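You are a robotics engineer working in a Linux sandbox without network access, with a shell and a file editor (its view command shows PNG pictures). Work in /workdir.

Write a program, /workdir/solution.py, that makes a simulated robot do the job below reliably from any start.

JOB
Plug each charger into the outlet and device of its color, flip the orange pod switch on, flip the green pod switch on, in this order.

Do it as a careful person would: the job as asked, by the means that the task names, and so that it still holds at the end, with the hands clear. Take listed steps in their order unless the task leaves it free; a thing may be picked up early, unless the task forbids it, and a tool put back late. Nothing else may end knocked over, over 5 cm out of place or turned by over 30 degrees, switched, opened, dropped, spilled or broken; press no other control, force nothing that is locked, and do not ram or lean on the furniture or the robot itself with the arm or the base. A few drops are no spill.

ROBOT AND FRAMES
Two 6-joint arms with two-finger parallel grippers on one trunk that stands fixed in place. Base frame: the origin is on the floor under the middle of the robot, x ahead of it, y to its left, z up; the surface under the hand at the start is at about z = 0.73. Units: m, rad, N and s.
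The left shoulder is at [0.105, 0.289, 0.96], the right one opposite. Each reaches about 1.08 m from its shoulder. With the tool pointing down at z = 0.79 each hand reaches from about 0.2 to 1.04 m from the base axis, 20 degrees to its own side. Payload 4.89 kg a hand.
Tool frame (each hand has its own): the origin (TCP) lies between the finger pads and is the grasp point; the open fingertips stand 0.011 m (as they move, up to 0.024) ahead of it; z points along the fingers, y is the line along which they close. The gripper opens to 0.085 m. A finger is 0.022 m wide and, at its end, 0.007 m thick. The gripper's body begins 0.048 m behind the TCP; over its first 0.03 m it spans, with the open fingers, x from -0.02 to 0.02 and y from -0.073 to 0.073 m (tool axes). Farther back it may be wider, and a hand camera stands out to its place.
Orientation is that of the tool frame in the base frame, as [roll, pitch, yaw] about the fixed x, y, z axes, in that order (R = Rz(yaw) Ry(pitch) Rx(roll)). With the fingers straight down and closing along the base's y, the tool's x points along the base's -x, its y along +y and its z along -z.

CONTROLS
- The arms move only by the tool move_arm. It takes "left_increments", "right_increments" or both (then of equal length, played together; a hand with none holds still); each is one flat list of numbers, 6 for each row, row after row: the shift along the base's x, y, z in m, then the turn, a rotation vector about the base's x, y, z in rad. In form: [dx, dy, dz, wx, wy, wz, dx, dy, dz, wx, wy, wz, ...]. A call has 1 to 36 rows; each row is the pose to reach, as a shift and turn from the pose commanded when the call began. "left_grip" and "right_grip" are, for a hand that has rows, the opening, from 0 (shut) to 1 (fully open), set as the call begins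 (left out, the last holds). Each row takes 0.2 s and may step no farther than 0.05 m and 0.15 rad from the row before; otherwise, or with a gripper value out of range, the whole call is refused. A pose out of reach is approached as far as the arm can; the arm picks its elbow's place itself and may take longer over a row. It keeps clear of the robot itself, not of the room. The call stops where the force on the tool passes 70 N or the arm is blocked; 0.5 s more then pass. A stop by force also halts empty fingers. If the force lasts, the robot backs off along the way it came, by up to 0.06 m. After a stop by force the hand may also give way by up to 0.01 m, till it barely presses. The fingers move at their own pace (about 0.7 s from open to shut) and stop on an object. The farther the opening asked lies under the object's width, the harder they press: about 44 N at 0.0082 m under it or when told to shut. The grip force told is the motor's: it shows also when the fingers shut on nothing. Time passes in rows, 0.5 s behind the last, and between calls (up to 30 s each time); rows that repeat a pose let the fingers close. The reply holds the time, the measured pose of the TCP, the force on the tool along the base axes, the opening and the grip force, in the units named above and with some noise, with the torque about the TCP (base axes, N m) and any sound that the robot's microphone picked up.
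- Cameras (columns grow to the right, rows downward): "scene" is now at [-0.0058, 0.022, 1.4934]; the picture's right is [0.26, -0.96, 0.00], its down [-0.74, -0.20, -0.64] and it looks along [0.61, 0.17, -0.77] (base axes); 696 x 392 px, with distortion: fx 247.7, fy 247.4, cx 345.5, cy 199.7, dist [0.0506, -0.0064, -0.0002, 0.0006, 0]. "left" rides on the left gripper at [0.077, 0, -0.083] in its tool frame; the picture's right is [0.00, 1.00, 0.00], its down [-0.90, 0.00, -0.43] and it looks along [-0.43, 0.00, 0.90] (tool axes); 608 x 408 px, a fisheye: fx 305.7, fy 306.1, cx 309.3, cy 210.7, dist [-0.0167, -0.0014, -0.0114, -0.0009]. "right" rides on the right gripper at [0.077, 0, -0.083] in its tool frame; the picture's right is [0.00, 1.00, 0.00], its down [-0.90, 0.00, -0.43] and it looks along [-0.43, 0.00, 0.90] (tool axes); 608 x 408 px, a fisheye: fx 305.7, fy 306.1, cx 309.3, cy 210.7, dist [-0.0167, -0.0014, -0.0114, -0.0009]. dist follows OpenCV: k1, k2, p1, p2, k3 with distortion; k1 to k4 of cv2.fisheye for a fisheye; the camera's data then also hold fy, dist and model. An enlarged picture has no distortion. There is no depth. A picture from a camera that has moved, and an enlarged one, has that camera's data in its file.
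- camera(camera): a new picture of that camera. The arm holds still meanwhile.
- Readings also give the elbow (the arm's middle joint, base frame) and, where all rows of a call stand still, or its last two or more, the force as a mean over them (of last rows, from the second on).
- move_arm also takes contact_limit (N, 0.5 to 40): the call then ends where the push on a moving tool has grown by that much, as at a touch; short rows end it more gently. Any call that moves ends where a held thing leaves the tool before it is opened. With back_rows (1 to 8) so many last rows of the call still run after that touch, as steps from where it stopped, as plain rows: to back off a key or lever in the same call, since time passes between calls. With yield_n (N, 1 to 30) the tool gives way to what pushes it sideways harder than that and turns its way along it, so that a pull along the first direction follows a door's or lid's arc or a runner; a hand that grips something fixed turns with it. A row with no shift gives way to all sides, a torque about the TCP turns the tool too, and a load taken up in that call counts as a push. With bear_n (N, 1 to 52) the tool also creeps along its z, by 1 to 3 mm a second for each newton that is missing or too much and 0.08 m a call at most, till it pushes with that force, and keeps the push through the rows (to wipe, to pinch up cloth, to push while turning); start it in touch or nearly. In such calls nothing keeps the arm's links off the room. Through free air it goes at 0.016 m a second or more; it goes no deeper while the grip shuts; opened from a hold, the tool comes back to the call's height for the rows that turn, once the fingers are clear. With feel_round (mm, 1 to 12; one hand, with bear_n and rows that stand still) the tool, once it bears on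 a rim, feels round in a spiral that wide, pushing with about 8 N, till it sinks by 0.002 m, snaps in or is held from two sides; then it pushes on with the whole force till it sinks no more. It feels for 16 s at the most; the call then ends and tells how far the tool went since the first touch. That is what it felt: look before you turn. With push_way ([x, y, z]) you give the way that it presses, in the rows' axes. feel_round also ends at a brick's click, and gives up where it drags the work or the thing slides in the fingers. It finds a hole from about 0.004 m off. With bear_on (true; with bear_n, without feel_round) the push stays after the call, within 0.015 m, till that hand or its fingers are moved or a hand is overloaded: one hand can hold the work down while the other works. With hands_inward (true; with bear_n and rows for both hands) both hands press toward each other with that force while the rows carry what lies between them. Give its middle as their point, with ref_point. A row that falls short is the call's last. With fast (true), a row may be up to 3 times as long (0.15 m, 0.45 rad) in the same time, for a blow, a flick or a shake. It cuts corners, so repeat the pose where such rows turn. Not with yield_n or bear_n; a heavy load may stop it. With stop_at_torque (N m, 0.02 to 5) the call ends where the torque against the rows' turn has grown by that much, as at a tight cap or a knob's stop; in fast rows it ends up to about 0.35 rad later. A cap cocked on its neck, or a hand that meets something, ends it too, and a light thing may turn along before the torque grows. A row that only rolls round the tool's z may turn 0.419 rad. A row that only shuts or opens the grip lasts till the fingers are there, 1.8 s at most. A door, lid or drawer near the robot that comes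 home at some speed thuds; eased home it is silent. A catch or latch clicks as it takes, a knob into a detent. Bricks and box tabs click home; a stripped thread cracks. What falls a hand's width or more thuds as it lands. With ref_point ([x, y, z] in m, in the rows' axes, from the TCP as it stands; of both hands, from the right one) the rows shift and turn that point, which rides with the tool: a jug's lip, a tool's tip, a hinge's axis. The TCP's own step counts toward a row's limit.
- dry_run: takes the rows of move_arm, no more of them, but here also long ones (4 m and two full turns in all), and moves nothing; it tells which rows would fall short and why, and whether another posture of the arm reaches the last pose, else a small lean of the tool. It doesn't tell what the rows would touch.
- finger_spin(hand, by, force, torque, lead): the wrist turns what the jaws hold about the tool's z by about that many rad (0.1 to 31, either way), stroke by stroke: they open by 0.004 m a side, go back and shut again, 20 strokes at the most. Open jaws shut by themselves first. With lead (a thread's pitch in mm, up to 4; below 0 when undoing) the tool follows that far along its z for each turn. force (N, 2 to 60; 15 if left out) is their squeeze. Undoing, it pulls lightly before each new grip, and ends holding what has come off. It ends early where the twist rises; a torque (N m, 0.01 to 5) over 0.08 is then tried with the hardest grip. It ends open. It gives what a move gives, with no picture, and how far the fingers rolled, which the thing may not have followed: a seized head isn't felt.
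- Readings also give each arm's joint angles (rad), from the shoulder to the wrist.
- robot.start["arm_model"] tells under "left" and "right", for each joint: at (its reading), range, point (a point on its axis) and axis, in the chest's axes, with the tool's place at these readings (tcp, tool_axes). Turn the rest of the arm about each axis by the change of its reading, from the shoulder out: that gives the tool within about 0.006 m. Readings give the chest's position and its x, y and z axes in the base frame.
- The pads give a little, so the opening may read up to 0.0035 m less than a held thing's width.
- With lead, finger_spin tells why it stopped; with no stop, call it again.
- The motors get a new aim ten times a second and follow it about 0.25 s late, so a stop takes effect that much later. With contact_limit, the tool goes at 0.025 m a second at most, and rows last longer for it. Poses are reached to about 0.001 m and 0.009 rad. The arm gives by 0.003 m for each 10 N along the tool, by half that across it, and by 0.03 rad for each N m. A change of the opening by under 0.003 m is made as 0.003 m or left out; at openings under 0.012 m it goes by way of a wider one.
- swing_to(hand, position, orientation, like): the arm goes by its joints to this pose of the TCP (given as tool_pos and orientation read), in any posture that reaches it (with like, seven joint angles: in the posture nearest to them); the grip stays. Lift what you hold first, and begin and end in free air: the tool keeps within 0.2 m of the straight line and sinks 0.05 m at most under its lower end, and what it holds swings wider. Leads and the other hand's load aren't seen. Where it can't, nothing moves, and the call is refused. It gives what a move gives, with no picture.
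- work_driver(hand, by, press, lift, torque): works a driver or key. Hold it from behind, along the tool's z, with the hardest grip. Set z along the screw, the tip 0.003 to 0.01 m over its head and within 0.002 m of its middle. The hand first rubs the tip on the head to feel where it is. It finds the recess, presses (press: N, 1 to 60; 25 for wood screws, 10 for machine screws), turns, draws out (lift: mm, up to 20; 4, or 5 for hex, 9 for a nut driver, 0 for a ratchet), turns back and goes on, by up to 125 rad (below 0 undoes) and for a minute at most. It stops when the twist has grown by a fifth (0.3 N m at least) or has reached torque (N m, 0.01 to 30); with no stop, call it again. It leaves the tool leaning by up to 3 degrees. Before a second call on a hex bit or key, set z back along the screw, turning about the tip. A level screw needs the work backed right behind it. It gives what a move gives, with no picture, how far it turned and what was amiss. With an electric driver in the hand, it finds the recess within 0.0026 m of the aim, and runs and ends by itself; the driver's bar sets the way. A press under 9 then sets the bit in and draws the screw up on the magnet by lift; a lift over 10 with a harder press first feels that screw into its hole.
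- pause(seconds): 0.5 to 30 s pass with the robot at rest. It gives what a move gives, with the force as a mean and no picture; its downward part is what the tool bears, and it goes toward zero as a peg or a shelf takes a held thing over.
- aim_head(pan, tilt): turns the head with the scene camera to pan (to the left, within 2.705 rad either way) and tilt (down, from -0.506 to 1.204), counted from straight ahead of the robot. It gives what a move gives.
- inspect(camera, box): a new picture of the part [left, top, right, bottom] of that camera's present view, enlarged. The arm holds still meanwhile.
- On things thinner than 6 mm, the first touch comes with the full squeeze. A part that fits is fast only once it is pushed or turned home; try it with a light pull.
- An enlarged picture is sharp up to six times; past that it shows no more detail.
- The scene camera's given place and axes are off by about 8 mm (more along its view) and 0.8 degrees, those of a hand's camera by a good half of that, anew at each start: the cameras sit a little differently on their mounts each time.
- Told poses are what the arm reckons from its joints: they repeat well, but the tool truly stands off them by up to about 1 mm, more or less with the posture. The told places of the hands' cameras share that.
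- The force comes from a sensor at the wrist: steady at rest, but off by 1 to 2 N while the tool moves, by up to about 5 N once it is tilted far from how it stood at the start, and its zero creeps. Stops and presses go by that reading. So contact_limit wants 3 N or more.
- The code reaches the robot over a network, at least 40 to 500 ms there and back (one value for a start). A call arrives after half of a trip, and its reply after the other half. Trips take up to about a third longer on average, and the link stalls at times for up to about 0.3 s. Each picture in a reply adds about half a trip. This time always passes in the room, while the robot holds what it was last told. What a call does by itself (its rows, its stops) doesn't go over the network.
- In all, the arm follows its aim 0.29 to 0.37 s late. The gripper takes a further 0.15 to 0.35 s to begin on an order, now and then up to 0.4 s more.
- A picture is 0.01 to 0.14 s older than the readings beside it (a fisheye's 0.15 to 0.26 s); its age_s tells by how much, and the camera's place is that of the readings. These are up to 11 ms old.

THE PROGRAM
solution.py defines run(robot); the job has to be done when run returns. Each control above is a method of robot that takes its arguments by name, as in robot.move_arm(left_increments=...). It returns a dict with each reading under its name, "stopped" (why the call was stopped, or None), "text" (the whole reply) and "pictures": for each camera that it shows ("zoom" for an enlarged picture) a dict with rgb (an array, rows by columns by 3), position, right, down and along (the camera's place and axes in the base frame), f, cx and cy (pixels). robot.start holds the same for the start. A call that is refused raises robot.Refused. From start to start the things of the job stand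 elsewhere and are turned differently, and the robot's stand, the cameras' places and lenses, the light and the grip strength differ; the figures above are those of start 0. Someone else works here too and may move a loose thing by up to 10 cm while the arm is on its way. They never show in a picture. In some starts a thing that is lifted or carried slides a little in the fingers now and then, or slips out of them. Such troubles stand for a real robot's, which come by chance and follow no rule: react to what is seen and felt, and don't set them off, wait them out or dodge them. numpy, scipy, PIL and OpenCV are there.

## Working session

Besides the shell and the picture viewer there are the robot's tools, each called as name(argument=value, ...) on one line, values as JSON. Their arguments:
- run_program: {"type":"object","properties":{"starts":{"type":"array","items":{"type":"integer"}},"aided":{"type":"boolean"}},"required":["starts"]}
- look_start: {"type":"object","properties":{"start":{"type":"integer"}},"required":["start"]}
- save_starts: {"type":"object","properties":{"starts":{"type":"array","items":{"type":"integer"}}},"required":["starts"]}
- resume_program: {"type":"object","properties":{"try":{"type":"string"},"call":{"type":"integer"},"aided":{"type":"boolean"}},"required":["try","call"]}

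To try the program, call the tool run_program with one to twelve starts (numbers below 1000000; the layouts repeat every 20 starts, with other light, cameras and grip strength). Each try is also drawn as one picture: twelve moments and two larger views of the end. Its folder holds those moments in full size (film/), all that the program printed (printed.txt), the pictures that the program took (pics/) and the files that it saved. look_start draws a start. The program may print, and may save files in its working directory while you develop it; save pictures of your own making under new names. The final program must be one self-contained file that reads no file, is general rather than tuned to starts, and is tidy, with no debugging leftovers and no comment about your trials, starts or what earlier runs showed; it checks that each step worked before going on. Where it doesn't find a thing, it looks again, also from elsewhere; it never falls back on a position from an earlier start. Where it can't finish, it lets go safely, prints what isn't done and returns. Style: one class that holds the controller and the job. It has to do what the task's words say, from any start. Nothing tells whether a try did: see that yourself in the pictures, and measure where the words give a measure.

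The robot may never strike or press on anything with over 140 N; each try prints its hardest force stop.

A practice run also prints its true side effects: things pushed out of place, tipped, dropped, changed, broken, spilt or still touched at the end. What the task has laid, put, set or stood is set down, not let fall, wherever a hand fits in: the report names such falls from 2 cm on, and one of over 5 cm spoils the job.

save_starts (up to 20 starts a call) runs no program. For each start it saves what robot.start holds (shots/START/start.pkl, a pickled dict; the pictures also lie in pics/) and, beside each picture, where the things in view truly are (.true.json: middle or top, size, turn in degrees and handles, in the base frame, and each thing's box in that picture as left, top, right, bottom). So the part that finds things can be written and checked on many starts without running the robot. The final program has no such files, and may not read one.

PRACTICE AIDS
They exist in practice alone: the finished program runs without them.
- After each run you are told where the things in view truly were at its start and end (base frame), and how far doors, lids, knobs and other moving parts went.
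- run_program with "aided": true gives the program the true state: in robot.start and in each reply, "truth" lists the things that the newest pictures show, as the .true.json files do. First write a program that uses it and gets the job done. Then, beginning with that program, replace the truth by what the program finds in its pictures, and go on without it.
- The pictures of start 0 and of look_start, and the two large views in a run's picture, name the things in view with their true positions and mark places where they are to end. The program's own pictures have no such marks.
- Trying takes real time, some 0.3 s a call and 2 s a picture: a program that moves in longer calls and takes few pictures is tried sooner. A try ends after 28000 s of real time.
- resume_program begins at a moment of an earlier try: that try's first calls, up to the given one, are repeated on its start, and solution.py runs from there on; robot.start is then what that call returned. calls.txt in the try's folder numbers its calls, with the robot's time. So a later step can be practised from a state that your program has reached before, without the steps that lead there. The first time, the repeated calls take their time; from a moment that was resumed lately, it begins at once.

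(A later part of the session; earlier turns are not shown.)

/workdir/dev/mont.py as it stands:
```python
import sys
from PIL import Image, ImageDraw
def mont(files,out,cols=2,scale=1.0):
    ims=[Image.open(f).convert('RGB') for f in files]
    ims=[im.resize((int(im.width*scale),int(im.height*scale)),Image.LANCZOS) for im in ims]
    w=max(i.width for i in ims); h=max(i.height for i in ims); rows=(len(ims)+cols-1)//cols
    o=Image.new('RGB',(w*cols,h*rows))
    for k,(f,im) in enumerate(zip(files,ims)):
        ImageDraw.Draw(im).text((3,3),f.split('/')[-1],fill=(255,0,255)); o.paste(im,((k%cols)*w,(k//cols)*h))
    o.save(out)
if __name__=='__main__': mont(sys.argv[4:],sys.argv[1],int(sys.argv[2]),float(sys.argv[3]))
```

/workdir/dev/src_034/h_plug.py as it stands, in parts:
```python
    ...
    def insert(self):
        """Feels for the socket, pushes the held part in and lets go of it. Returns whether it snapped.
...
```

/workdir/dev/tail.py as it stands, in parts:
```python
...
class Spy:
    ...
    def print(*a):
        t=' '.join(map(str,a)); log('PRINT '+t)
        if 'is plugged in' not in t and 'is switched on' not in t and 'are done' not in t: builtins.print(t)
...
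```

View /workdir/runs/034_start229/film.png

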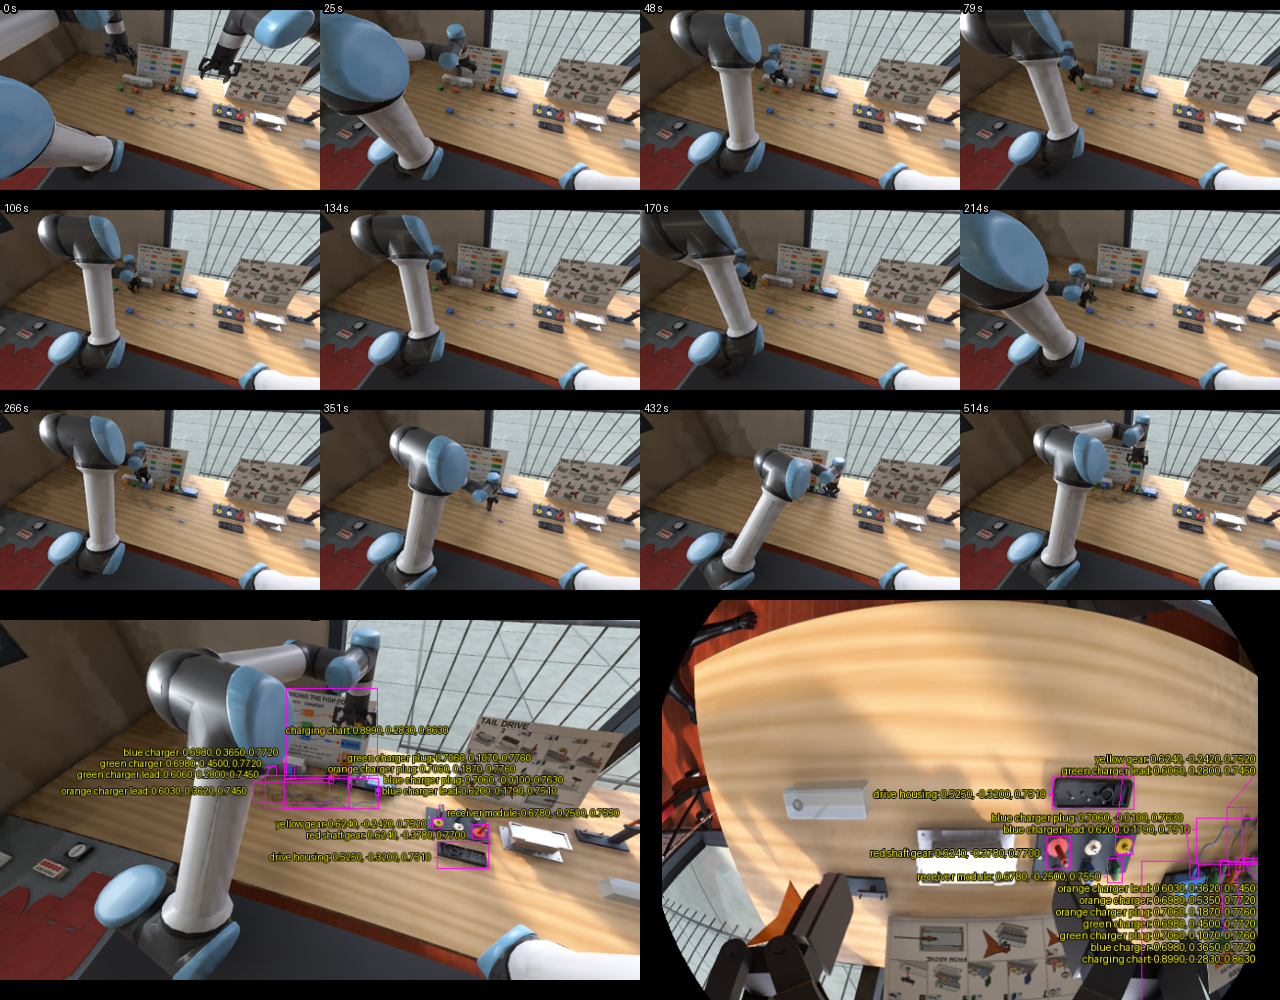

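run_program(starts=[230,231,232,233,234,235,236,237,238,239])

```text
start 230: the program ran to its end; ended at 419 s after 291 calls; force stops 0; side effects: none; picture: runs/035_start230/film.png
truly, at the start (base frame, m): orange charger lead middle [0.672, 0.245, 0.743]; orange charger middle [0.67, 0.493, 0.747], turned -17.0 degrees; orange charger plug middle [0.685, -0.013, 0.736], turned -161.0 degrees; green charger lead middle [0.614, 0.149, 0.733]; green charger middle [0.647, 0.395, 0.747], turned -20.0 degrees; green charger plug middle [0.63, -0.087, 0.736], turned -164.0 degrees; blue charger lead middle [0.414, 0.172, 0.733]; blue charger middle [0.462, 0.403, 0.747], turned -24.0 degrees; blue charger plug middle [0.418, -0.053, 0.736], turned -168.0 degrees; yellow gear middle [0.624, -0.242, 0.752], turned -90.0 degrees; receiver module middle [0.678, -0.25, 0.755], turned -90.0 degrees; white gear middle [0.624, -0.31, 0.752], turned -90.0 degrees; battery pack middle [0.678, -0.31, 0.756], turned -90.0 degrees; drive housing middle [0.525, -0.32, 0.751], turned -90.0 degrees
truly, at the end (base frame, m): orange charger lead middle [0.616, 0.355, 0.758]; orange charger middle [0.698, 0.535, 0.771], turned -90.0 degrees; orange charger plug middle [0.705, 0.186, 0.776], turned -90.0 degrees; green charger lead middle [0.611, 0.275, 0.745]; green charger middle [0.698, 0.45, 0.771], turned -90.0 degrees; green charger plug middle [0.706, 0.106, 0.776], turned -90.0 degrees; blue charger lead middle [0.618, 0.182, 0.748]; blue charger middle [0.698, 0.365, 0.772], turned -90.0 degrees; blue charger plug middle [0.705, -0.01, 0.763], turned -90.0 degrees; green pod switch middle [0.748, 0.102, 0.789], slid to 0.006 (shut 0.0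, open 0.006); charging chart middle [0.897, 0.244, 0.863], turned -87.0 degrees; red shaft gear middle [0.624, -0.378, 0.77], turned -90.0 degrees; receiver module middle [0.678, -0.25, 0.755], turned -90.0 degrees; drive housing middle [0.525, -0.32, 0.751], turned -90.0 degrees; yellow gear middle [0.624, -0.242, 0.752], turned -90.0 degrees
truly, parts that move: red mailer right inner wall turns from 90 (shut) to 0 (open) degrees: 0 at the start, 0 to 0 on the way, 0 at the end; orange pod switch slides from 0 (shut) to 6 (open) mm: -0 at the start, -0 to 6 on the way, 6 at the end; green pod switch slides from 0 (shut) to 6 (open) mm: -0 at the start, -0 to 6 on the way, 6 at the end
orange charger is plugged in
green charger is plugged in
blue charger is plugged in
orange plug is plugged in
green plug is plugged in
blue plug is plugged in
the orange pod is switched on
the green pod is switched on
all steps are done

start 231: the program ran to its end; ended at 562 s after 287 calls; force stops 0; side effects: none; picture: runs/035_start231/film.png
truly, at the start (base frame, m): orange charger lead middle [0.632, 0.212, 0.733]; orange charger middle [0.67, 0.47, 0.747], turned -21.0 degrees; orange charger plug middle [0.645, -0.036, 0.736], turned -165.0 degrees; green charger lead middle [0.59, 0.34, 0.733]; green charger middle [0.637, 0.583, 0.747], turned -23.0 degrees; green charger plug middle [0.595, 0.103, 0.736], turned -167.0 degrees; blue charger lead middle [0.468, 0.222, 0.733]; blue charger middle [0.451, 0.458, 0.747], turned -8.0 degrees; blue charger plug middle [0.533, 0.007, 0.736], turned -152.0 degrees; yellow gear middle [0.624, -0.242, 0.752], turned -90.0 degrees; receiver module middle [0.678, -0.25, 0.755], turned -90.0 degrees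; white gear middle [0.624, -0.31, 0.752], turned -90.0 degrees; battery pack middle [0.678, -0.31, 0.756], turned -90.0 degrees; drive housing middle [0.525, -0.32, 0.751], turned -90.0 degrees; red shaft gear middle [0.624, -0.378, 0.77], turned -90.0 degrees; drive motor middle [0.678, -0.37, 0.755], turned -90.0 degrees
truly, at the end (base frame, m): orange charger lead middle [0.603, 0.361, 0.744]; orange charger middle [0.698, 0.535, 0.771], turned -90.0 degrees; orange charger plug middle [0.706, 0.186, 0.776], turned -90.0 degrees; green charger lead middle [0.607, 0.28, 0.745]; green charger middle [0.698, 0.45, 0.771], turned -90.0 degrees; green charger plug middle [0.706, 0.106, 0.776], turned -90.0 degrees; blue charger lead middle [0.621, 0.179, 0.751]; blue charger middle [0.698, 0.365, 0.772], turned -90.0 degrees; blue charger plug middle [0.706, -0.01, 0.763], turned -90.0 degrees; green pod switch middle [0.748, 0.102, 0.789], slid to 0.006 (shut 0.0, open 0.006); charging chart middle [0.891, 0.314, 0.863], turned -88.0 degrees; red shaft gear middle [0.624, -0.378, 0.77], turned -90.0 degrees; receiver module middle [0.678, -0.25, 0.755], turned -90.0 degrees; drive housing middle [0.525, -0.32, 0.751], turned -90.0 degrees; yellow gear middle [0.624, -0.242, 0.752], turned -90.0 degrees
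truly, parts that move: orange pod switch slides from 0 (shut) to 6 (open) mm: -0 at the start, -0 to 6 on the way, 6 at the end; green pod switch slides from 0 (shut) to 6 (open) mm: -0 at the start, -0 to 6 on the way, 6 at the end
orange charger is plugged in
green charger is plugged in
blue charger is plugged in
orange plug is plugged in
green plug is plugged in
blue plug is plugged in
the orange pod is switched on
the green pod is switched on
all steps are done

start 232: the program ran to its end; ended at 388 s after 275 calls; force stops 0; side effects: none; picture: runs/035_start232/film.png
truly, at the start (base frame, m): orange charger lead middle [0.662, 0.301, 0.733]; orange charger middle [0.712, 0.556, 0.747], turned -24.0 degrees; orange charger plug middle [0.662, 0.052, 0.736], turned -168.0 degrees; green charger lead middle [0.639, 0.431, 0.733]; green charger middle [0.715, 0.667, 0.747], turned -31.0 degrees; green charger plug middle [0.613, 0.196, 0.736], turned -175.0 degrees; blue charger lead middle [0.5, 0.284, 0.733]; blue charger middle [0.517, 0.52, 0.747], turned -16.0 degrees; blue charger plug middle [0.533, 0.062, 0.736], turned -160.0 degrees; yellow gear middle [0.674, -0.142, 0.752], turned -90.0 degrees; receiver module middle [0.728, -0.15, 0.755], turned -90.0 degrees; white gear middle [0.674, -0.21, 0.752], turned -90.0 degrees; drive housing middle [0.575, -0.22, 0.751], turned -90.0 degrees; battery pack middle [0.728, -0.21, 0.756], turned -90.0 degrees; red shaft gear middle [0.674, -0.278, 0.77], turned -90.0 degrees
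truly, at the end (base frame, m): orange charger lead middle [0.653, 0.456, 0.748]; orange charger middle [0.748, 0.635, 0.772], turned -90.0 degrees; orange charger plug middle [0.756, 0.286, 0.776], turned -90.0 degrees; green charger lead middle [0.66, 0.383, 0.745]; green charger middle [0.748, 0.55, 0.772], turned -90.0 degrees; green charger plug middle [0.756, 0.206, 0.776], turned -90.0 degrees; blue charger lead middle [0.67, 0.282, 0.745]; blue charger middle [0.748, 0.465, 0.772], turned -90.0 degrees; blue charger plug middle [0.756, 0.09, 0.763], turned -90.0 degrees; green pod switch middle [0.798, 0.202, 0.789], slid to 0.006 (shut 0.0, open 0.006); charging chart middle [0.955, 0.419, 0.863], turned -90.0 degrees; receiver module middle [0.728, -0.15, 0.755], turned -90.0 degrees; yellow gear middle [0.674, -0.142, 0.752], turned -90.0 degrees
truly, parts that move: orange pod switch slides from 0 (shut) to 6 (open) mm: -0 at the start, -0 to 6 on the way, 6 at the end; green pod switch slides from 0 (shut) to 6 (open) mm: -0 at the start, -0 to 6 on the way, 6 at the end
orange charger is plugged in
green charger is plugged in
blue charger is plugged in
orange plug is plugged in
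green plug is plugged in
blue plug is plugged in
the orange pod is switched on
the green pod is switched on
all steps are done

start 233: the program ran to its end; ended at 435 s after 295 calls; force stops 0; side effects: none; picture: runs/035_start233/film.png
truly, at the start (base frame, m): orange charger lead middle [0.664, 0.14, 0.735]; orange charger middle [0.676, 0.4, 0.747], turned -18.0 degrees; orange charger plug middle [0.68, -0.106, 0.736], turned -162.0 degrees; green charger lead middle [0.595, 0.327, 0.733]; green charger middle [0.568, 0.574, 0.747], turned -6.0 degrees; green charger plug middle [0.669, 0.103, 0.736], turned -150.0 degrees; blue charger lead middle [0.463, 0.271, 0.733]; blue charger middle [0.477, 0.507, 0.747], turned -16.0 degrees; blue charger plug middle [0.498, 0.049, 0.736], turned -160.0 degrees; yellow gear middle [0.624, -0.242, 0.752], turned -90.0 degrees
truly, at the end (base frame, m): orange charger lead middle [0.601, 0.341, 0.745]; orange charger middle [0.698, 0.535, 0.772], turned -90.0 degrees; orange charger plug middle [0.706, 0.186, 0.776], turned -90.0 degrees; green charger lead middle [0.606, 0.281, 0.747]; green charger middle [0.698, 0.45, 0.772], turned -90.0 degrees; green charger plug middle [0.706, 0.106, 0.776], turned -90.0 degrees; blue charger lead middle [0.62, 0.179, 0.753]; blue charger middle [0.698, 0.365, 0.772], turned -90.0 degrees; blue charger plug middle [0.705, -0.01, 0.763], turned -90.0 degrees; green pod switch middle [0.748, 0.102, 0.789], slid to 0.006 (shut 0.0, open 0.006); charging chart middle [0.891, 0.255, 0.863], turned -89.0 degrees; red shaft gear middle [0.624, -0.378, 0.77], turned -90.0 degrees; receiver module middle [0.678, -0.25, 0.755], turned -90.0 degrees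; drive housing middle [0.525, -0.32, 0.751], turned -90.0 degrees; yellow gear middle [0.624, -0.242, 0.752], turned -90.0 degrees
truly, parts that move: red mailer right inner wall turns from 90 (shut) to 0 (open) degrees: 0 at the start, 0 to 0 on the way, 0 at the end; orange pod switch slides from 0 (shut) to 6 (open) mm: -0 at the start, -0 to 6 on the way, 6 at the end; green pod switch slides from 0 (shut) to 6 (open) mm: -0 at the start, -0 to 6 on the way, 6 at the end
orange charger is plugged in
green charger is plugged in
blue charger is plugged in
green plug is plugged in
orange plug is plugged in
blue plug is plugged in
the orange pod is switched on
the green pod is switched on
all steps are done

start 234: the program ran to its end; ended at 405 s after 277 calls; force stops 0; side effects: none; picture: runs/035_start234/film.png
truly, at the start (base frame, m): orange charger lead middle [0.64, 0.319, 0.733]; orange charger middle [0.673, 0.577, 0.747], turned -20.0 degrees; orange charger plug middle [0.657, 0.071, 0.736], turned -164.0 degrees; green charger lead middle [0.558, 0.284, 0.733]; green charger middle [0.581, 0.531, 0.747], turned -18.0 degrees; green charger plug middle [0.585, 0.049, 0.736], turned -162.0 degrees; blue charger lead middle [0.468, 0.159, 0.733]; blue charger middle [0.46, 0.395, 0.747], turned -10.0 degrees; blue charger plug middle [0.524, -0.059, 0.736], turned -154.0 degrees; yellow gear middle [0.624, -0.242, 0.752], turned -90.0 degrees; receiver module middle [0.678, -0.25, 0.755], turned -90.0 degrees; white gear middle [0.624, -0.31, 0.752], turned -90.0 degrees; drive housing middle [0.525, -0.32, 0.751], turned -90.0 degrees; battery pack middle [0.678, -0.31, 0.756], turned -90.0 degrees; red shaft gear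 middle [0.624, -0.378, 0.77], turned -90.0 degrees; drive motor middle [0.678, -0.37, 0.755], turned -90.0 degrees
truly, at the end (base frame, m): orange charger lead middle [0.602, 0.362, 0.745]; orange charger middle [0.698, 0.535, 0.772], turned -90.0 degrees; orange charger plug middle [0.706, 0.186, 0.776], turned -90.0 degrees; green charger lead middle [0.606, 0.279, 0.745]; green charger middle [0.698, 0.45, 0.771], turned -90.0 degrees; green charger plug middle [0.706, 0.106, 0.776], turned -90.0 degrees; blue charger lead middle [0.62, 0.179, 0.751]; blue charger middle [0.697, 0.365, 0.772], turned -90.0 degrees; blue charger plug middle [0.706, -0.01, 0.763], turned -90.0 degrees; green pod switch middle [0.748, 0.102, 0.789], slid to 0.006 (shut 0.0, open 0.006); charging chart middle [0.897, 0.267, 0.863], turned -90.0 degrees; red shaft gear middle [0.624, -0.378, 0.77], turned -90.0 degrees; receiver module middle [0.678, -0.25, 0.755], turned -90.0 degrees; drive housing middle [0.525, -0.32, 0.751], turned -90.0 degrees; yellow gear middle [0.624, -0.242, 0.752], turned -90.0 degrees
truly, parts that move: orange pod switch slides from 0 (shut) to 6 (open) mm: -0 at the start, -0 to 6 on the way, 6 at the end; green pod switch slides from 0 (shut) to 6 (open) mm: -0 at the start, -0 to 6 on the way, 6 at the end
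green charger is plugged in
orange charger is plugged in
blue charger is plugged in
orange plug is plugged in
green plug is plugged in
blue plug is plugged in
the orange pod is switched on
the green pod is switched on
all steps are done

start 235: the program ran to its end; ended at 600 s after 353 calls; force stops 0; side effects: none; picture: runs/035_start235/film.png
truly, at the start (base frame, m): orange charger lead middle [0.654, 0.172, 0.734]; orange charger middle [0.693, 0.428, 0.747], turned -25.0 degrees; orange charger plug middle [0.635, -0.075, 0.736], turned -169.0 degrees; green charger lead middle [0.647, 0.281, 0.733]; green charger middle [0.698, 0.524, 0.747], turned -24.0 degrees; green charger plug middle [0.646, 0.044, 0.736], turned -168.0 degrees; blue charger lead middle [0.516, 0.276, 0.733]; blue charger middle [0.542, 0.511, 0.747], turned -19.0 degrees; blue charger plug middle [0.541, 0.053, 0.736], turned -163.0 degrees; yellow gear middle [0.674, -0.242, 0.752], turned -90.0 degrees; charging chart middle [0.953, 0.238, 0.863], turned -91.0 degrees; receiver module middle [0.728, -0.25, 0.755], turned -90.0 degrees; white gear middle [0.674, -0.31, 0.752], turned -90.0 degrees; drive housing middle [0.575, -0.32, 0.751], turned -90.0 degrees; battery pack middle [0.728, -0.31, 0.756], turned -90.0 degrees
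truly, at the end (base frame, m): orange charger lead middle [0.653, 0.363, 0.745]; orange charger middle [0.748, 0.535, 0.771], turned -90.0 degrees; orange charger plug middle [0.756, 0.186, 0.776], turned -90.0 degrees; green charger lead middle [0.66, 0.286, 0.747]; green charger middle [0.747, 0.45, 0.772], turned -90.0 degrees; green charger plug middle [0.755, 0.106, 0.776], turned -90.0 degrees; blue charger lead middle [0.67, 0.181, 0.745]; blue charger middle [0.748, 0.365, 0.772], turned -90.0 degrees; blue charger plug middle [0.755, -0.01, 0.763], turned -92.0 degrees; green pod switch middle [0.798, 0.102, 0.789], slid to 0.006 (shut 0.0, open 0.006); charging chart middle [0.953, 0.238, 0.863], turned -91.0 degrees; receiver module middle [0.728, -0.25, 0.755], turned -90.0 degrees
truly, parts that move: red mailer right inner wall turns from 90 (shut) to 0 (open) degrees: 0 at the start, 0 to 0 on the way, 0 at the end; red mailer right wall top turns from 90 (shut) to 0 (open) degrees: 0 at the start, 0 to 0 on the way, 0 at the end; orange pod switch slides from 0 (shut) to 6 (open) mm: -0 at the start, -0 to 6 on the way, 6 at the end; green pod switch slides from 0 (shut) to 6 (open) mm: -0 at the start, -0 to 6 on the way, 6 at the end
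orange charger is plugged in
green charger is plugged in
blue charger is plugged in
orange plug is plugged in
green plug is plugged in
blue plug is plugged in
the orange pod is switched on
the green pod is switched on
all steps are done

start 236: the program ran to its end; ended at 465 s after 295 calls; force stops 0; side effects: none; picture: runs/035_start236/film.png
truly, at the start (base frame, m): orange charger lead middle [0.673, 0.285, 0.734]; orange charger middle [0.722, 0.541, 0.747], turned -23.0 degrees; orange charger plug middle [0.681, 0.036, 0.736], turned -167.0 degrees; green charger lead middle [0.663, 0.375, 0.733]; green charger middle [0.655, 0.622, 0.747], turned -10.0 degrees; green charger plug middle [0.725, 0.146, 0.736], turned -155.0 degrees; blue charger lead middle [0.503, 0.291, 0.733]; blue charger middle [0.552, 0.522, 0.747], turned -24.0 degrees; blue charger plug middle [0.505, 0.066, 0.736], turned -168.0 degrees
truly, at the end (base frame, m): orange charger lead middle [0.651, 0.411, 0.746]; orange charger middle [0.748, 0.585, 0.772], turned -90.0 degrees; orange charger plug middle [0.756, 0.237, 0.776], turned -90.0 degrees; green charger lead middle [0.658, 0.334, 0.744]; green charger middle [0.748, 0.5, 0.772], turned -90.0 degrees; green charger plug middle [0.756, 0.157, 0.776], turned -91.0 degrees; blue charger lead middle [0.67, 0.229, 0.751]; blue charger middle [0.748, 0.415, 0.772], turned -90.0 degrees; blue charger plug middle [0.755, 0.04, 0.763], turned -90.0 degrees; green pod switch middle [0.798, 0.153, 0.789], slid to 0.006 (shut 0.0, open 0.006); charging chart middle [0.948, 0.335, 0.863], turned -88.0 degrees; receiver module middle [0.728, -0.2, 0.755], turned -90.0 degrees; yellow gear middle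 [0.674, -0.192, 0.752], turned -90.0 degrees
truly, parts that move: red mailer right inner wall turns from 90 (shut) to 0 (open) degrees: 0 at the start, 0 to 0 on the way, 0 at the end; orange pod switch slides from 0 (shut) to 6 (open) mm: -0 at the start, -0 to 6 on the way, 6 at the end; green pod switch slides from 0 (shut) to 6 (open) mm: -0 at the start, -0 to 6 on the way, 6 at the end
orange charger is plugged in
green charger is plugged in
blue charger is plugged in
green plug is plugged in
orange plug is plugged in
blue plug is plugged in
the orange pod is switched on
the green pod is switched on
all steps are done

start 237: the program ran to its end; ended at 455 s after 283 calls; force stops 0; side effects: none; picture: runs/035_start237/film.png
truly, at the start (base frame, m): orange charger lead middle [0.644, 0.201, 0.733]; orange charger middle [0.65, 0.461, 0.747], turned -14.0 degrees; orange charger plug middle [0.687, -0.044, 0.736], turned -158.0 degrees; green charger lead middle [0.557, 0.25, 0.733]; green charger middle [0.58, 0.497, 0.747], turned -18.0 degrees; green charger plug middle [0.583, 0.015, 0.736], turned -162.0 degrees; blue charger lead middle [0.43, 0.231, 0.733]; blue charger middle [0.507, 0.455, 0.747], turned -31.0 degrees; blue charger plug middle [0.405, 0.008, 0.736], turned -175.0 degrees; yellow gear middle [0.624, -0.242, 0.752], turned -90.0 degrees; receiver module middle [0.678, -0.25, 0.755], turned -90.0 degrees; white gear middle [0.624, -0.31, 0.752], turned -90.0 degrees; battery pack middle [0.678, -0.31, 0.756], turned -90.0 degrees
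truly, at the end (base frame, m): orange charger lead middle [0.6, 0.362, 0.745]; orange charger middle [0.698, 0.535, 0.772], turned -90.0 degrees; orange charger plug middle [0.705, 0.187, 0.776], turned -90.0 degrees; green charger lead middle [0.606, 0.28, 0.745]; green charger middle [0.698, 0.45, 0.772], turned -90.0 degrees; green charger plug middle [0.706, 0.107, 0.776], turned -90.0 degrees; blue charger lead middle [0.62, 0.179, 0.751]; blue charger middle [0.698, 0.365, 0.772], turned -90.0 degrees; blue charger plug middle [0.706, -0.01, 0.763], turned -90.0 degrees; green pod switch middle [0.748, 0.103, 0.789], slid to 0.006 (shut 0.0, open 0.006); charging chart middle [0.893, 0.254, 0.863], turned -89.0 degrees; red shaft gear middle [0.624, -0.378, 0.77], turned -90.0 degrees; receiver module middle [0.678, -0.25, 0.755], turned -90.0 degrees; drive housing middle [0.525, -0.32, 0.751], turned -90.0 degrees; yellow gear middle [0.624, -0.242, 0.752], turned -90.0 degrees
truly, parts that move: red mailer right inner wall turns from 90 (shut) to 0 (open) degrees: 0 at the start, 0 to 0 on the way, 0 at the end; orange pod switch slides from 0 (shut) to 6 (open) mm: -0 at the start, -0 to 6 on the way, 6 at the end; green pod switch slides from 0 (shut) to 6 (open) mm: -0 at the start, -0 to 6 on the way, 6 at the end
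orange charger is plugged in
green charger is plugged in
blue charger is plugged in
orange plug is plugged in
green plug is plugged in
blue plug is plugged in
the orange pod is switched on
the green pod is switched on
all steps are done

start 238: the program ran to its end; ended at 454 s after 312 calls; force stops 0; side effects: none; picture: runs/035_start238/film.png
truly, at the start (base frame, m): orange charger lead middle [0.651, 0.232, 0.733]; orange charger middle [0.679, 0.49, 0.747], turned -19.0 degrees; orange charger plug middle [0.673, -0.016, 0.736], turned -163.0 degrees; green charger lead middle [0.604, 0.283, 0.733]; green charger middle [0.589, 0.531, 0.747], turned -9.0 degrees; green charger plug middle [0.668, 0.055, 0.736], turned -153.0 degrees; blue charger lead middle [0.429, 0.136, 0.733]; blue charger middle [0.464, 0.37, 0.747], turned -21.0 degrees; blue charger plug middle [0.444, -0.088, 0.736], turned -165.0 degrees; yellow gear middle [0.624, -0.242, 0.752], turned -90.0 degrees; receiver module middle [0.678, -0.25, 0.755], turned -90.0 degrees; charging chart middle [0.904, 0.26, 0.863], turned -90.0 degrees; white gear middle [0.624, -0.31, 0.752], turned -90.0 degrees; battery pack middle [0.678, -0.31, 0.756], turned -90.0 degrees; drive housing middle [0.525, -0.32, 0.751], turned -90.0 degrees; red shaft gear middle [0.624, -0.378, 0.77], turned -90.0 degrees
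truly, at the end (base frame, m): orange charger lead middle [0.636, 0.323, 0.749]; orange charger middle [0.698, 0.535, 0.772], turned -90.0 degrees; orange charger plug middle [0.706, 0.186, 0.776], turned -90.0 degrees; green charger lead middle [0.613, 0.297, 0.75]; green charger middle [0.698, 0.45, 0.772], turned -90.0 degrees; green charger plug middle [0.706, 0.107, 0.776], turned -108.0 degrees; blue charger lead middle [0.62, 0.181, 0.748]; blue charger middle [0.698, 0.365, 0.772], turned -90.0 degrees; blue charger plug middle [0.705, -0.01, 0.763], turned -90.0 degrees; green pod switch middle [0.748, 0.103, 0.789], slid to 0.006 (shut 0.0, open 0.006); charging chart middle [0.904, 0.26, 0.863], turned -90.0 degrees; red shaft gear middle [0.624, -0.378, 0.77], turned -90.0 degrees; receiver module middle [0.678, -0.25, 0.755], turned -90.0 degrees; drive housing middle [0.525, -0.32, 0.751], turned -90.0 degrees
truly, parts that move: red mailer right inner wall turns from 90 (shut) to 0 (open) degrees: 0 at the start, 0 to 0 on the way, 0 at the end; orange pod switch slides from 0 (shut) to 6 (open) mm: -0 at the start, -0 to 6 on the way, 6 at the end; green pod switch slides from 0 (shut) to 6 (open) mm: -0 at the start, -0 to 6 on the way, 6 at the end
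orange charger is plugged in
green charger is plugged in
blue charger is plugged in
orange plug is plugged in
green plug is plugged in
blue plug is plugged in
the orange pod is switched on
the green pod is switched on
all steps are done

start 239: the program ran to its end; ended at 391 s after 278 calls; force stops 0; side effects: none; picture: runs/035_start239/film.png
truly, at the start (base frame, m): orange charger lead middle [0.583, 0.16, 0.734]; orange charger middle [0.644, 0.413, 0.747], turned -25.0 degrees; orange charger plug middle [0.577, -0.088, 0.736], turned -170.0 degrees; green charger lead middle [0.623, 0.303, 0.733]; green charger middle [0.623, 0.551, 0.747], turned -13.0 degrees; green charger plug middle [0.669, 0.071, 0.736], turned -157.0 degrees; blue charger lead middle [0.461, 0.147, 0.733]; blue charger middle [0.443, 0.383, 0.747], turned -8.0 degrees; blue charger plug middle [0.526, -0.068, 0.736], turned -152.0 degrees; yellow gear middle [0.624, -0.242, 0.752], turned -90.0 degrees; receiver module middle [0.678, -0.25, 0.755], turned -90.0 degrees; white gear middle [0.624, -0.31, 0.752], turned -90.0 degrees; battery pack middle [0.678, -0.31, 0.756], turned -90.0 degrees; drive housing middle [0.525, -0.32, 0.751], turned -90.0 degrees; red shaft gear middle [0.624, -0.378, 0.77], turned -90.0 degrees; drive motor middle [0.678, -0.37, 0.755], turned -90.0 degrees
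truly, at the end (base frame, m): orange charger lead middle [0.598, 0.358, 0.745]; orange charger middle [0.697, 0.535, 0.771], turned -90.0 degrees; orange charger plug middle [0.705, 0.186, 0.776], turned -90.0 degrees; green charger lead middle [0.609, 0.282, 0.744]; green charger middle [0.698, 0.45, 0.772], turned -90.0 degrees; green charger plug middle [0.706, 0.106, 0.776], turned -91.0 degrees; blue charger lead middle [0.62, 0.179, 0.751]; blue charger middle [0.698, 0.365, 0.772], turned -90.0 degrees; blue charger plug middle [0.705, -0.01, 0.763], turned -91.0 degrees; green pod switch middle [0.748, 0.102, 0.789], slid to 0.006 (shut 0.0, open 0.006); charging chart middle [0.899, 0.254, 0.863], turned -89.0 degrees; red shaft gear middle [0.624, -0.378, 0.77], turned -90.0 degrees; receiver module middle [0.678, -0.25, 0.755], turned -90.0 degrees; drive housing middle [0.525, -0.32, 0.751], turned -90.0 degrees; yellow gear middle [0.624, -0.242, 0.752], turned -90.0 degrees
truly, parts that move: red mailer right inner wall turns from 90 (shut) to 0 (open) degrees: 0 at the start, 0 to 0 on the way, 0 at the end; orange pod switch slides from 0 (shut) to 6 (open) mm: -0 at the start, -0 to 6 on the way, 6 at the end; green pod switch slides from 0 (shut) to 6 (open) mm: -0 at the start, -0 to 6 on the way, 6 at the end
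orange charger is plugged in
green charger is plugged in
blue charger is plugged in
green plug is plugged in
orange plug is plugged in
blue plug is plugged in
the orange pod is switched on
the green pod is switched on
all steps are done
```

```bash
cd /workdir; cmp solution.py dev/final_v4.py && echo same; ls runs/035_start238; ls runs/035_start238/pics | grep png | tail -40; cat dev/pic.py; grep -n -i "snap\|click\|thud" runs/035_start238/calls.txt | head -20; tail -80 runs/035_start238/calls.txt | cut -c1-160
```

```text
same
calls.txt
film
film.png
pics
printed.txt
solution.py
121_zoom.png
127_zoom.png
132_zoom.png
156_zoom.png
158_zoom.png
164_zoom.png
168_zoom.png
192_zoom.png
194_left.png
196_left.png
198_left.png
201_left.png
203_zoom.png
208_zoom.png
213_zoom.png
234_zoom.png
236_zoom.png
238_zoom.png
249_zoom.png
255_zoom.png
259_zoom.png
273_zoom.png
275_zoom.png
281_zoom.png
284_zoom.png
302_zoom.png
305_zoom.png
307_zoom.png
309_zoom.png
311_zoom.png
313_zoom.png
315_zoom.png
317_zoom.png
319_zoom.png
332_zoom.png
334_zoom.png
336_zoom.png
338_zoom.png
352_zoom.png
354_zoom.png
import sys,glob; sys.path.insert(0,'/workdir/dev')
from mont import mont
d=glob.glob(f'/workdir/runs/{sys.argv[1]}*')[0]; F=[f for f in sorted(glob.glob(d+'/pics/*.png'),key=lambda f:int(f.split('/')[-1].split('_')[0])) if '/000_' not in f]
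mont([F[int(i)] for i in sys.argv[4:]],'/workdir/v/a.png',int(sys.argv[2]),float(sys.argv[3]))
233 350.4 s move_arm
234 351.7 s move_arm
235 351.8 s inspect
236 355.9 s move_arm
237 355.9 s inspect
238 357.7 s move_arm
239 361.1 s move_arm
240 363.5 s move_arm
241 364.5 s move_arm
242 364.6 s inspect
243 367.1 s move_arm
244 374.6 s move_arm
245 374.7 s inspect
246 378.3 s move_arm
247 380.2 s move_arm
248 382.2 s move_arm
249 383.1 s move_arm
250 384.1 s move_arm
251 385.1 s move_arm
252 386.0 s move_arm
253 387.0 s move_arm
254 388.2 s move_arm
255 389.3 s move_arm
256 390.5 s move_arm
257 391.7 s move_arm
258 392.8 s move_arm
259 395.2 s move_arm
260 396.6 s move_arm
261 397.9 s move_arm
262 398.0 s inspect
263 402.1 s move_arm
264 402.1 s inspect
265 404.1 s move_arm
266 404.2 s inspect
267 406.0 s move_arm
268 406.1 s inspect
269 408.4 s move_arm
270 408.5 s inspect
271 410.3 s move_arm
272 410.4 s inspect
273 412.3 s move_arm
274 412.3 s inspect
275 414.6 s move_arm
276 414.7 s inspect
277 416.1 s move_arm
278 416.2 s inspect
279 419.0 s move_arm
280 420.9 s move_arm
281 421.9 s move_arm
282 422.9 s move_arm
283 423.8 s move_arm
284 424.8 s move_arm
285 425.8 s move_arm
286 426.8 s move_arm
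287 427.9 s move_arm
288 429.0 s move_arm
289 430.3 s move_arm
290 430.4 s inspect
291 432.0 s move_arm
292 432.1 s inspect
293 434.0 s move_arm
294 434.1 s inspect
295 435.7 s move_arm
296 435.8 s inspect
297 437.9 s move_arm
298 439.8 s move_arm
299 440.8 s move_arm
300 441.8 s move_arm
301 442.7 s move_arm
302 443.7 s move_arm
303 444.6 s move_arm
304 445.6 s move_arm
305 446.6 s move_arm
306 447.7 s move_arm
307 448.7 s move_arm
308 450.1 s move_arm
309 450.1 s inspect
310 451.7 s move_arm
311 451.8 s inspect
312 454.3 s move_arm
```

```bash
cd /workdir; python3 - <<'E'
import sys; sys.path.insert(0,'dev')
from mont import mont
d='runs/035_start238/pics/'
mont([d+f'{n}_zoom.png' for n in (203,208,213,234,302,305,307,309,311,313,315,352)],'v/a.png',4,0.75)
E
```

```text
(no output)
```

View /workdir/v/a.png

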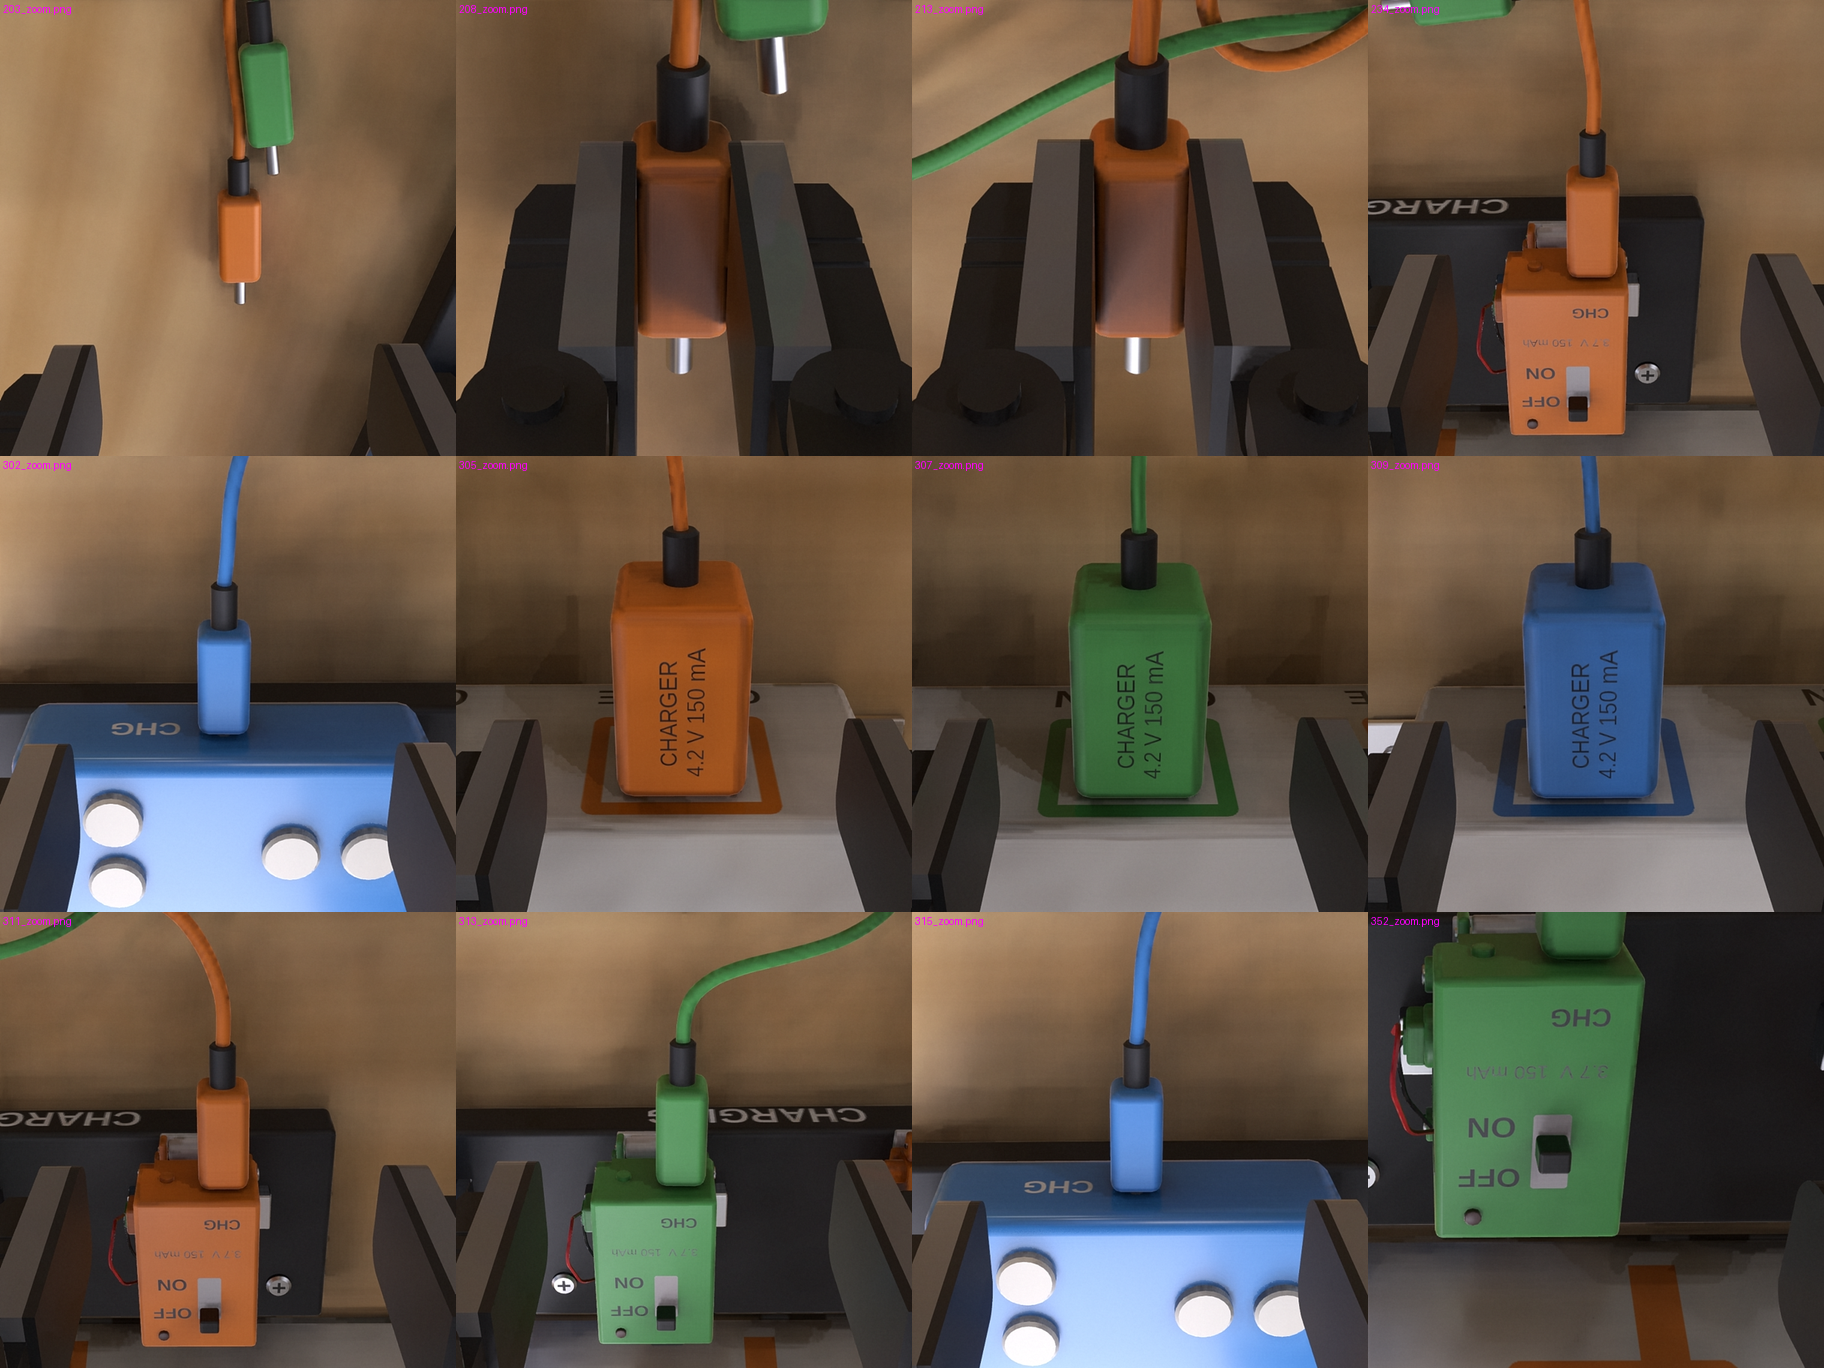

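```bash
cd /workdir; grep -l "trying again\|looking again\|stopping\|not done" runs/03[45]_*/printed.txt; for d in runs/03[45]_*; do cmp -s $d/solution.py solution.py || echo "differs $d"; done; python3 - <<'E'
import sys,glob; sys.path.insert(0,'dev')
from mont import mont
F=sorted(glob.glob('runs/035_start235/pics/*_zoom.png'),key=lambda f:int(f.split('/')[-1].split('_')[0]))
print(len(F))
mont(F[17:57],'v/a.png',8,0.38)
E
```

```text
59
```

View /workdir/v/a.png

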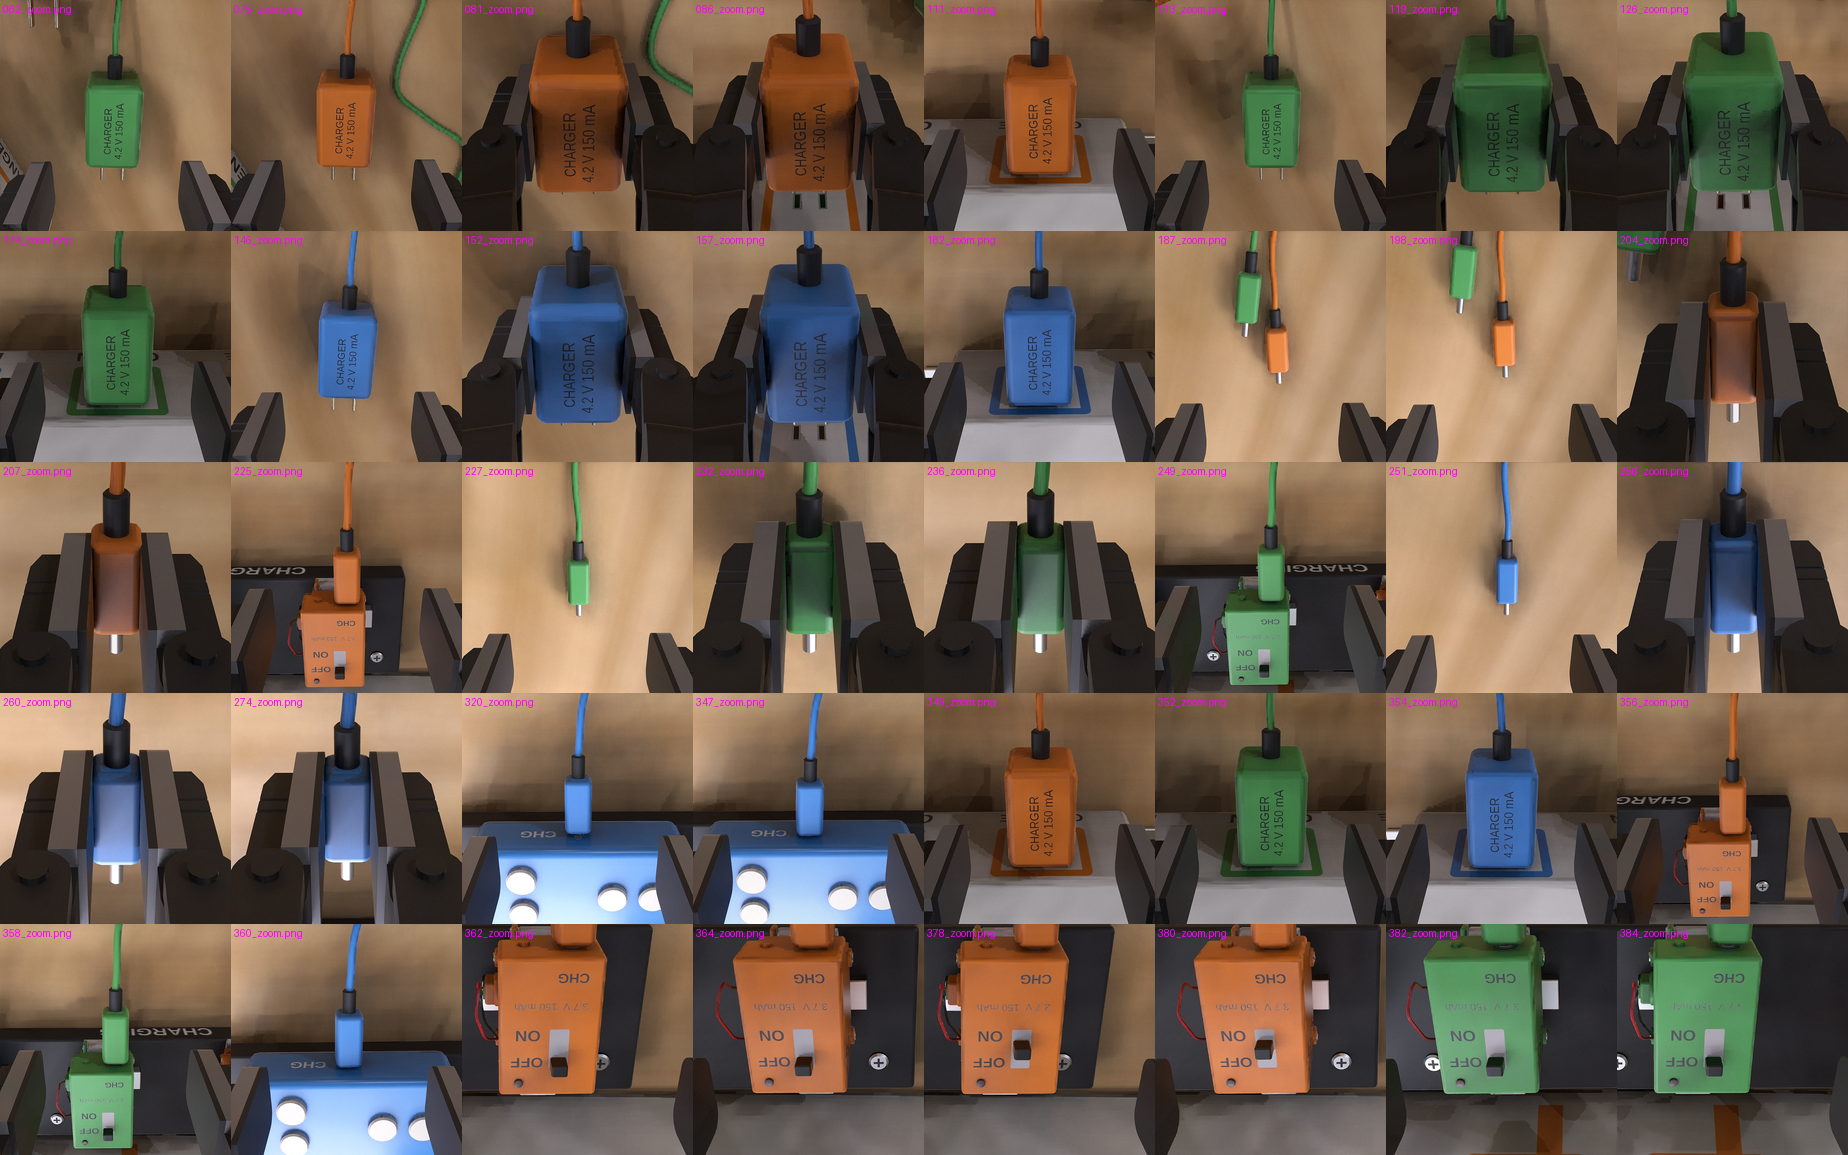

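```bash
cd /workdir; python3 - <<'E'
import sys,glob; sys.path.insert(0,'dev')
from mont import mont
d='runs/035_start235/pics/'
F=sorted(glob.glob('runs/035_start236/pics/*_zoom.png'),key=lambda f:int(f.split('/')[-1].split('_')[0]))
mont([d+f'{n}_zoom.png' for n in (320,347,360)]+[F[-9]],'v/a.png',2,1.2)
E
sed -n 220,318p runs/035_start235/calls.txt | awk '{printf "%s:%s:%s ", $1,$2,substr($4,1,3)}'
```

```text
220:401.4:mov 221:401.9:ins 222:405.9:mov 223:408.1:mov 224:410.0:mov 225:411.2:mov 226:412.4:mov 227:413.5:mov 228:414.9:mov 229:416.6:mov 230:418.2:mov 231:419.7:mov 232:421.0:mov 233:425.5:mov 234:425.8:ins 235:429.9:mov 236:431.9:mov 237:433.5:mov 238:435.1:mov 239:437.1:mov 240:438.3:mov 241:439.5:mov 242:440.7:mov 243:441.9:mov 244:443.4:mov 245:445.0:mov 246:446.6:mov 247:448.3:mov 248:450.1:mov 249:451.3:mov 250:452.9:mov 251:454.5:mov 252:456.1:mov 253:457.8:mov 254:458.9:mov 255:460.6:mov 256:462.2:mov 257:463.9:mov 258:466.0:mov 259:467.2:mov 260:468.4:mov 261:469.7:mov 262:471.0:mov 263:472.2:mov 264:473.4:mov 265:474.6:mov 266:475.8:mov 267:477.0:mov 268:478.2:mov 269:479.6:mov 270:481.1:mov 271:482.4:mov 272:483.9:mov 273:485.3:mov 274:487.7:mov 275:489.3:mov 276:491.0:mov 277:491.3:ins 278:493.3:mov 279:496.2:mov 280:498.6:mov 281:499.9:mov 282:501.1:mov 283:502.3:mov 284:503.5:mov 285:504.7:mov 286:505.9:mov 287:507.1:mov 288:508.3:mov 289:509.5:mov 290:510.7:mov 291:511.9:mov 292:513.3:mov 293:514.5:mov 294:515.7:mov 295:517.1:mov 296:518.6:mov 297:520.0:mov 298:521.5:mov 299:523.8:mov 300:527.2:mov 301:528.8:mov 302:530.4:mov 303:530.7:ins 304:535.1:mov 305:535.4:ins 306:537.6:mov 307:538.0:ins 308:540.2:mov 309:540.5:ins 310:543.1:mov 311:543.4:ins 312:545.4:mov 313:545.7:ins 314:547.9:mov 315:548.2:ins 316:550.9:mov 317:551.2:ins 318:552.9:mov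 
```

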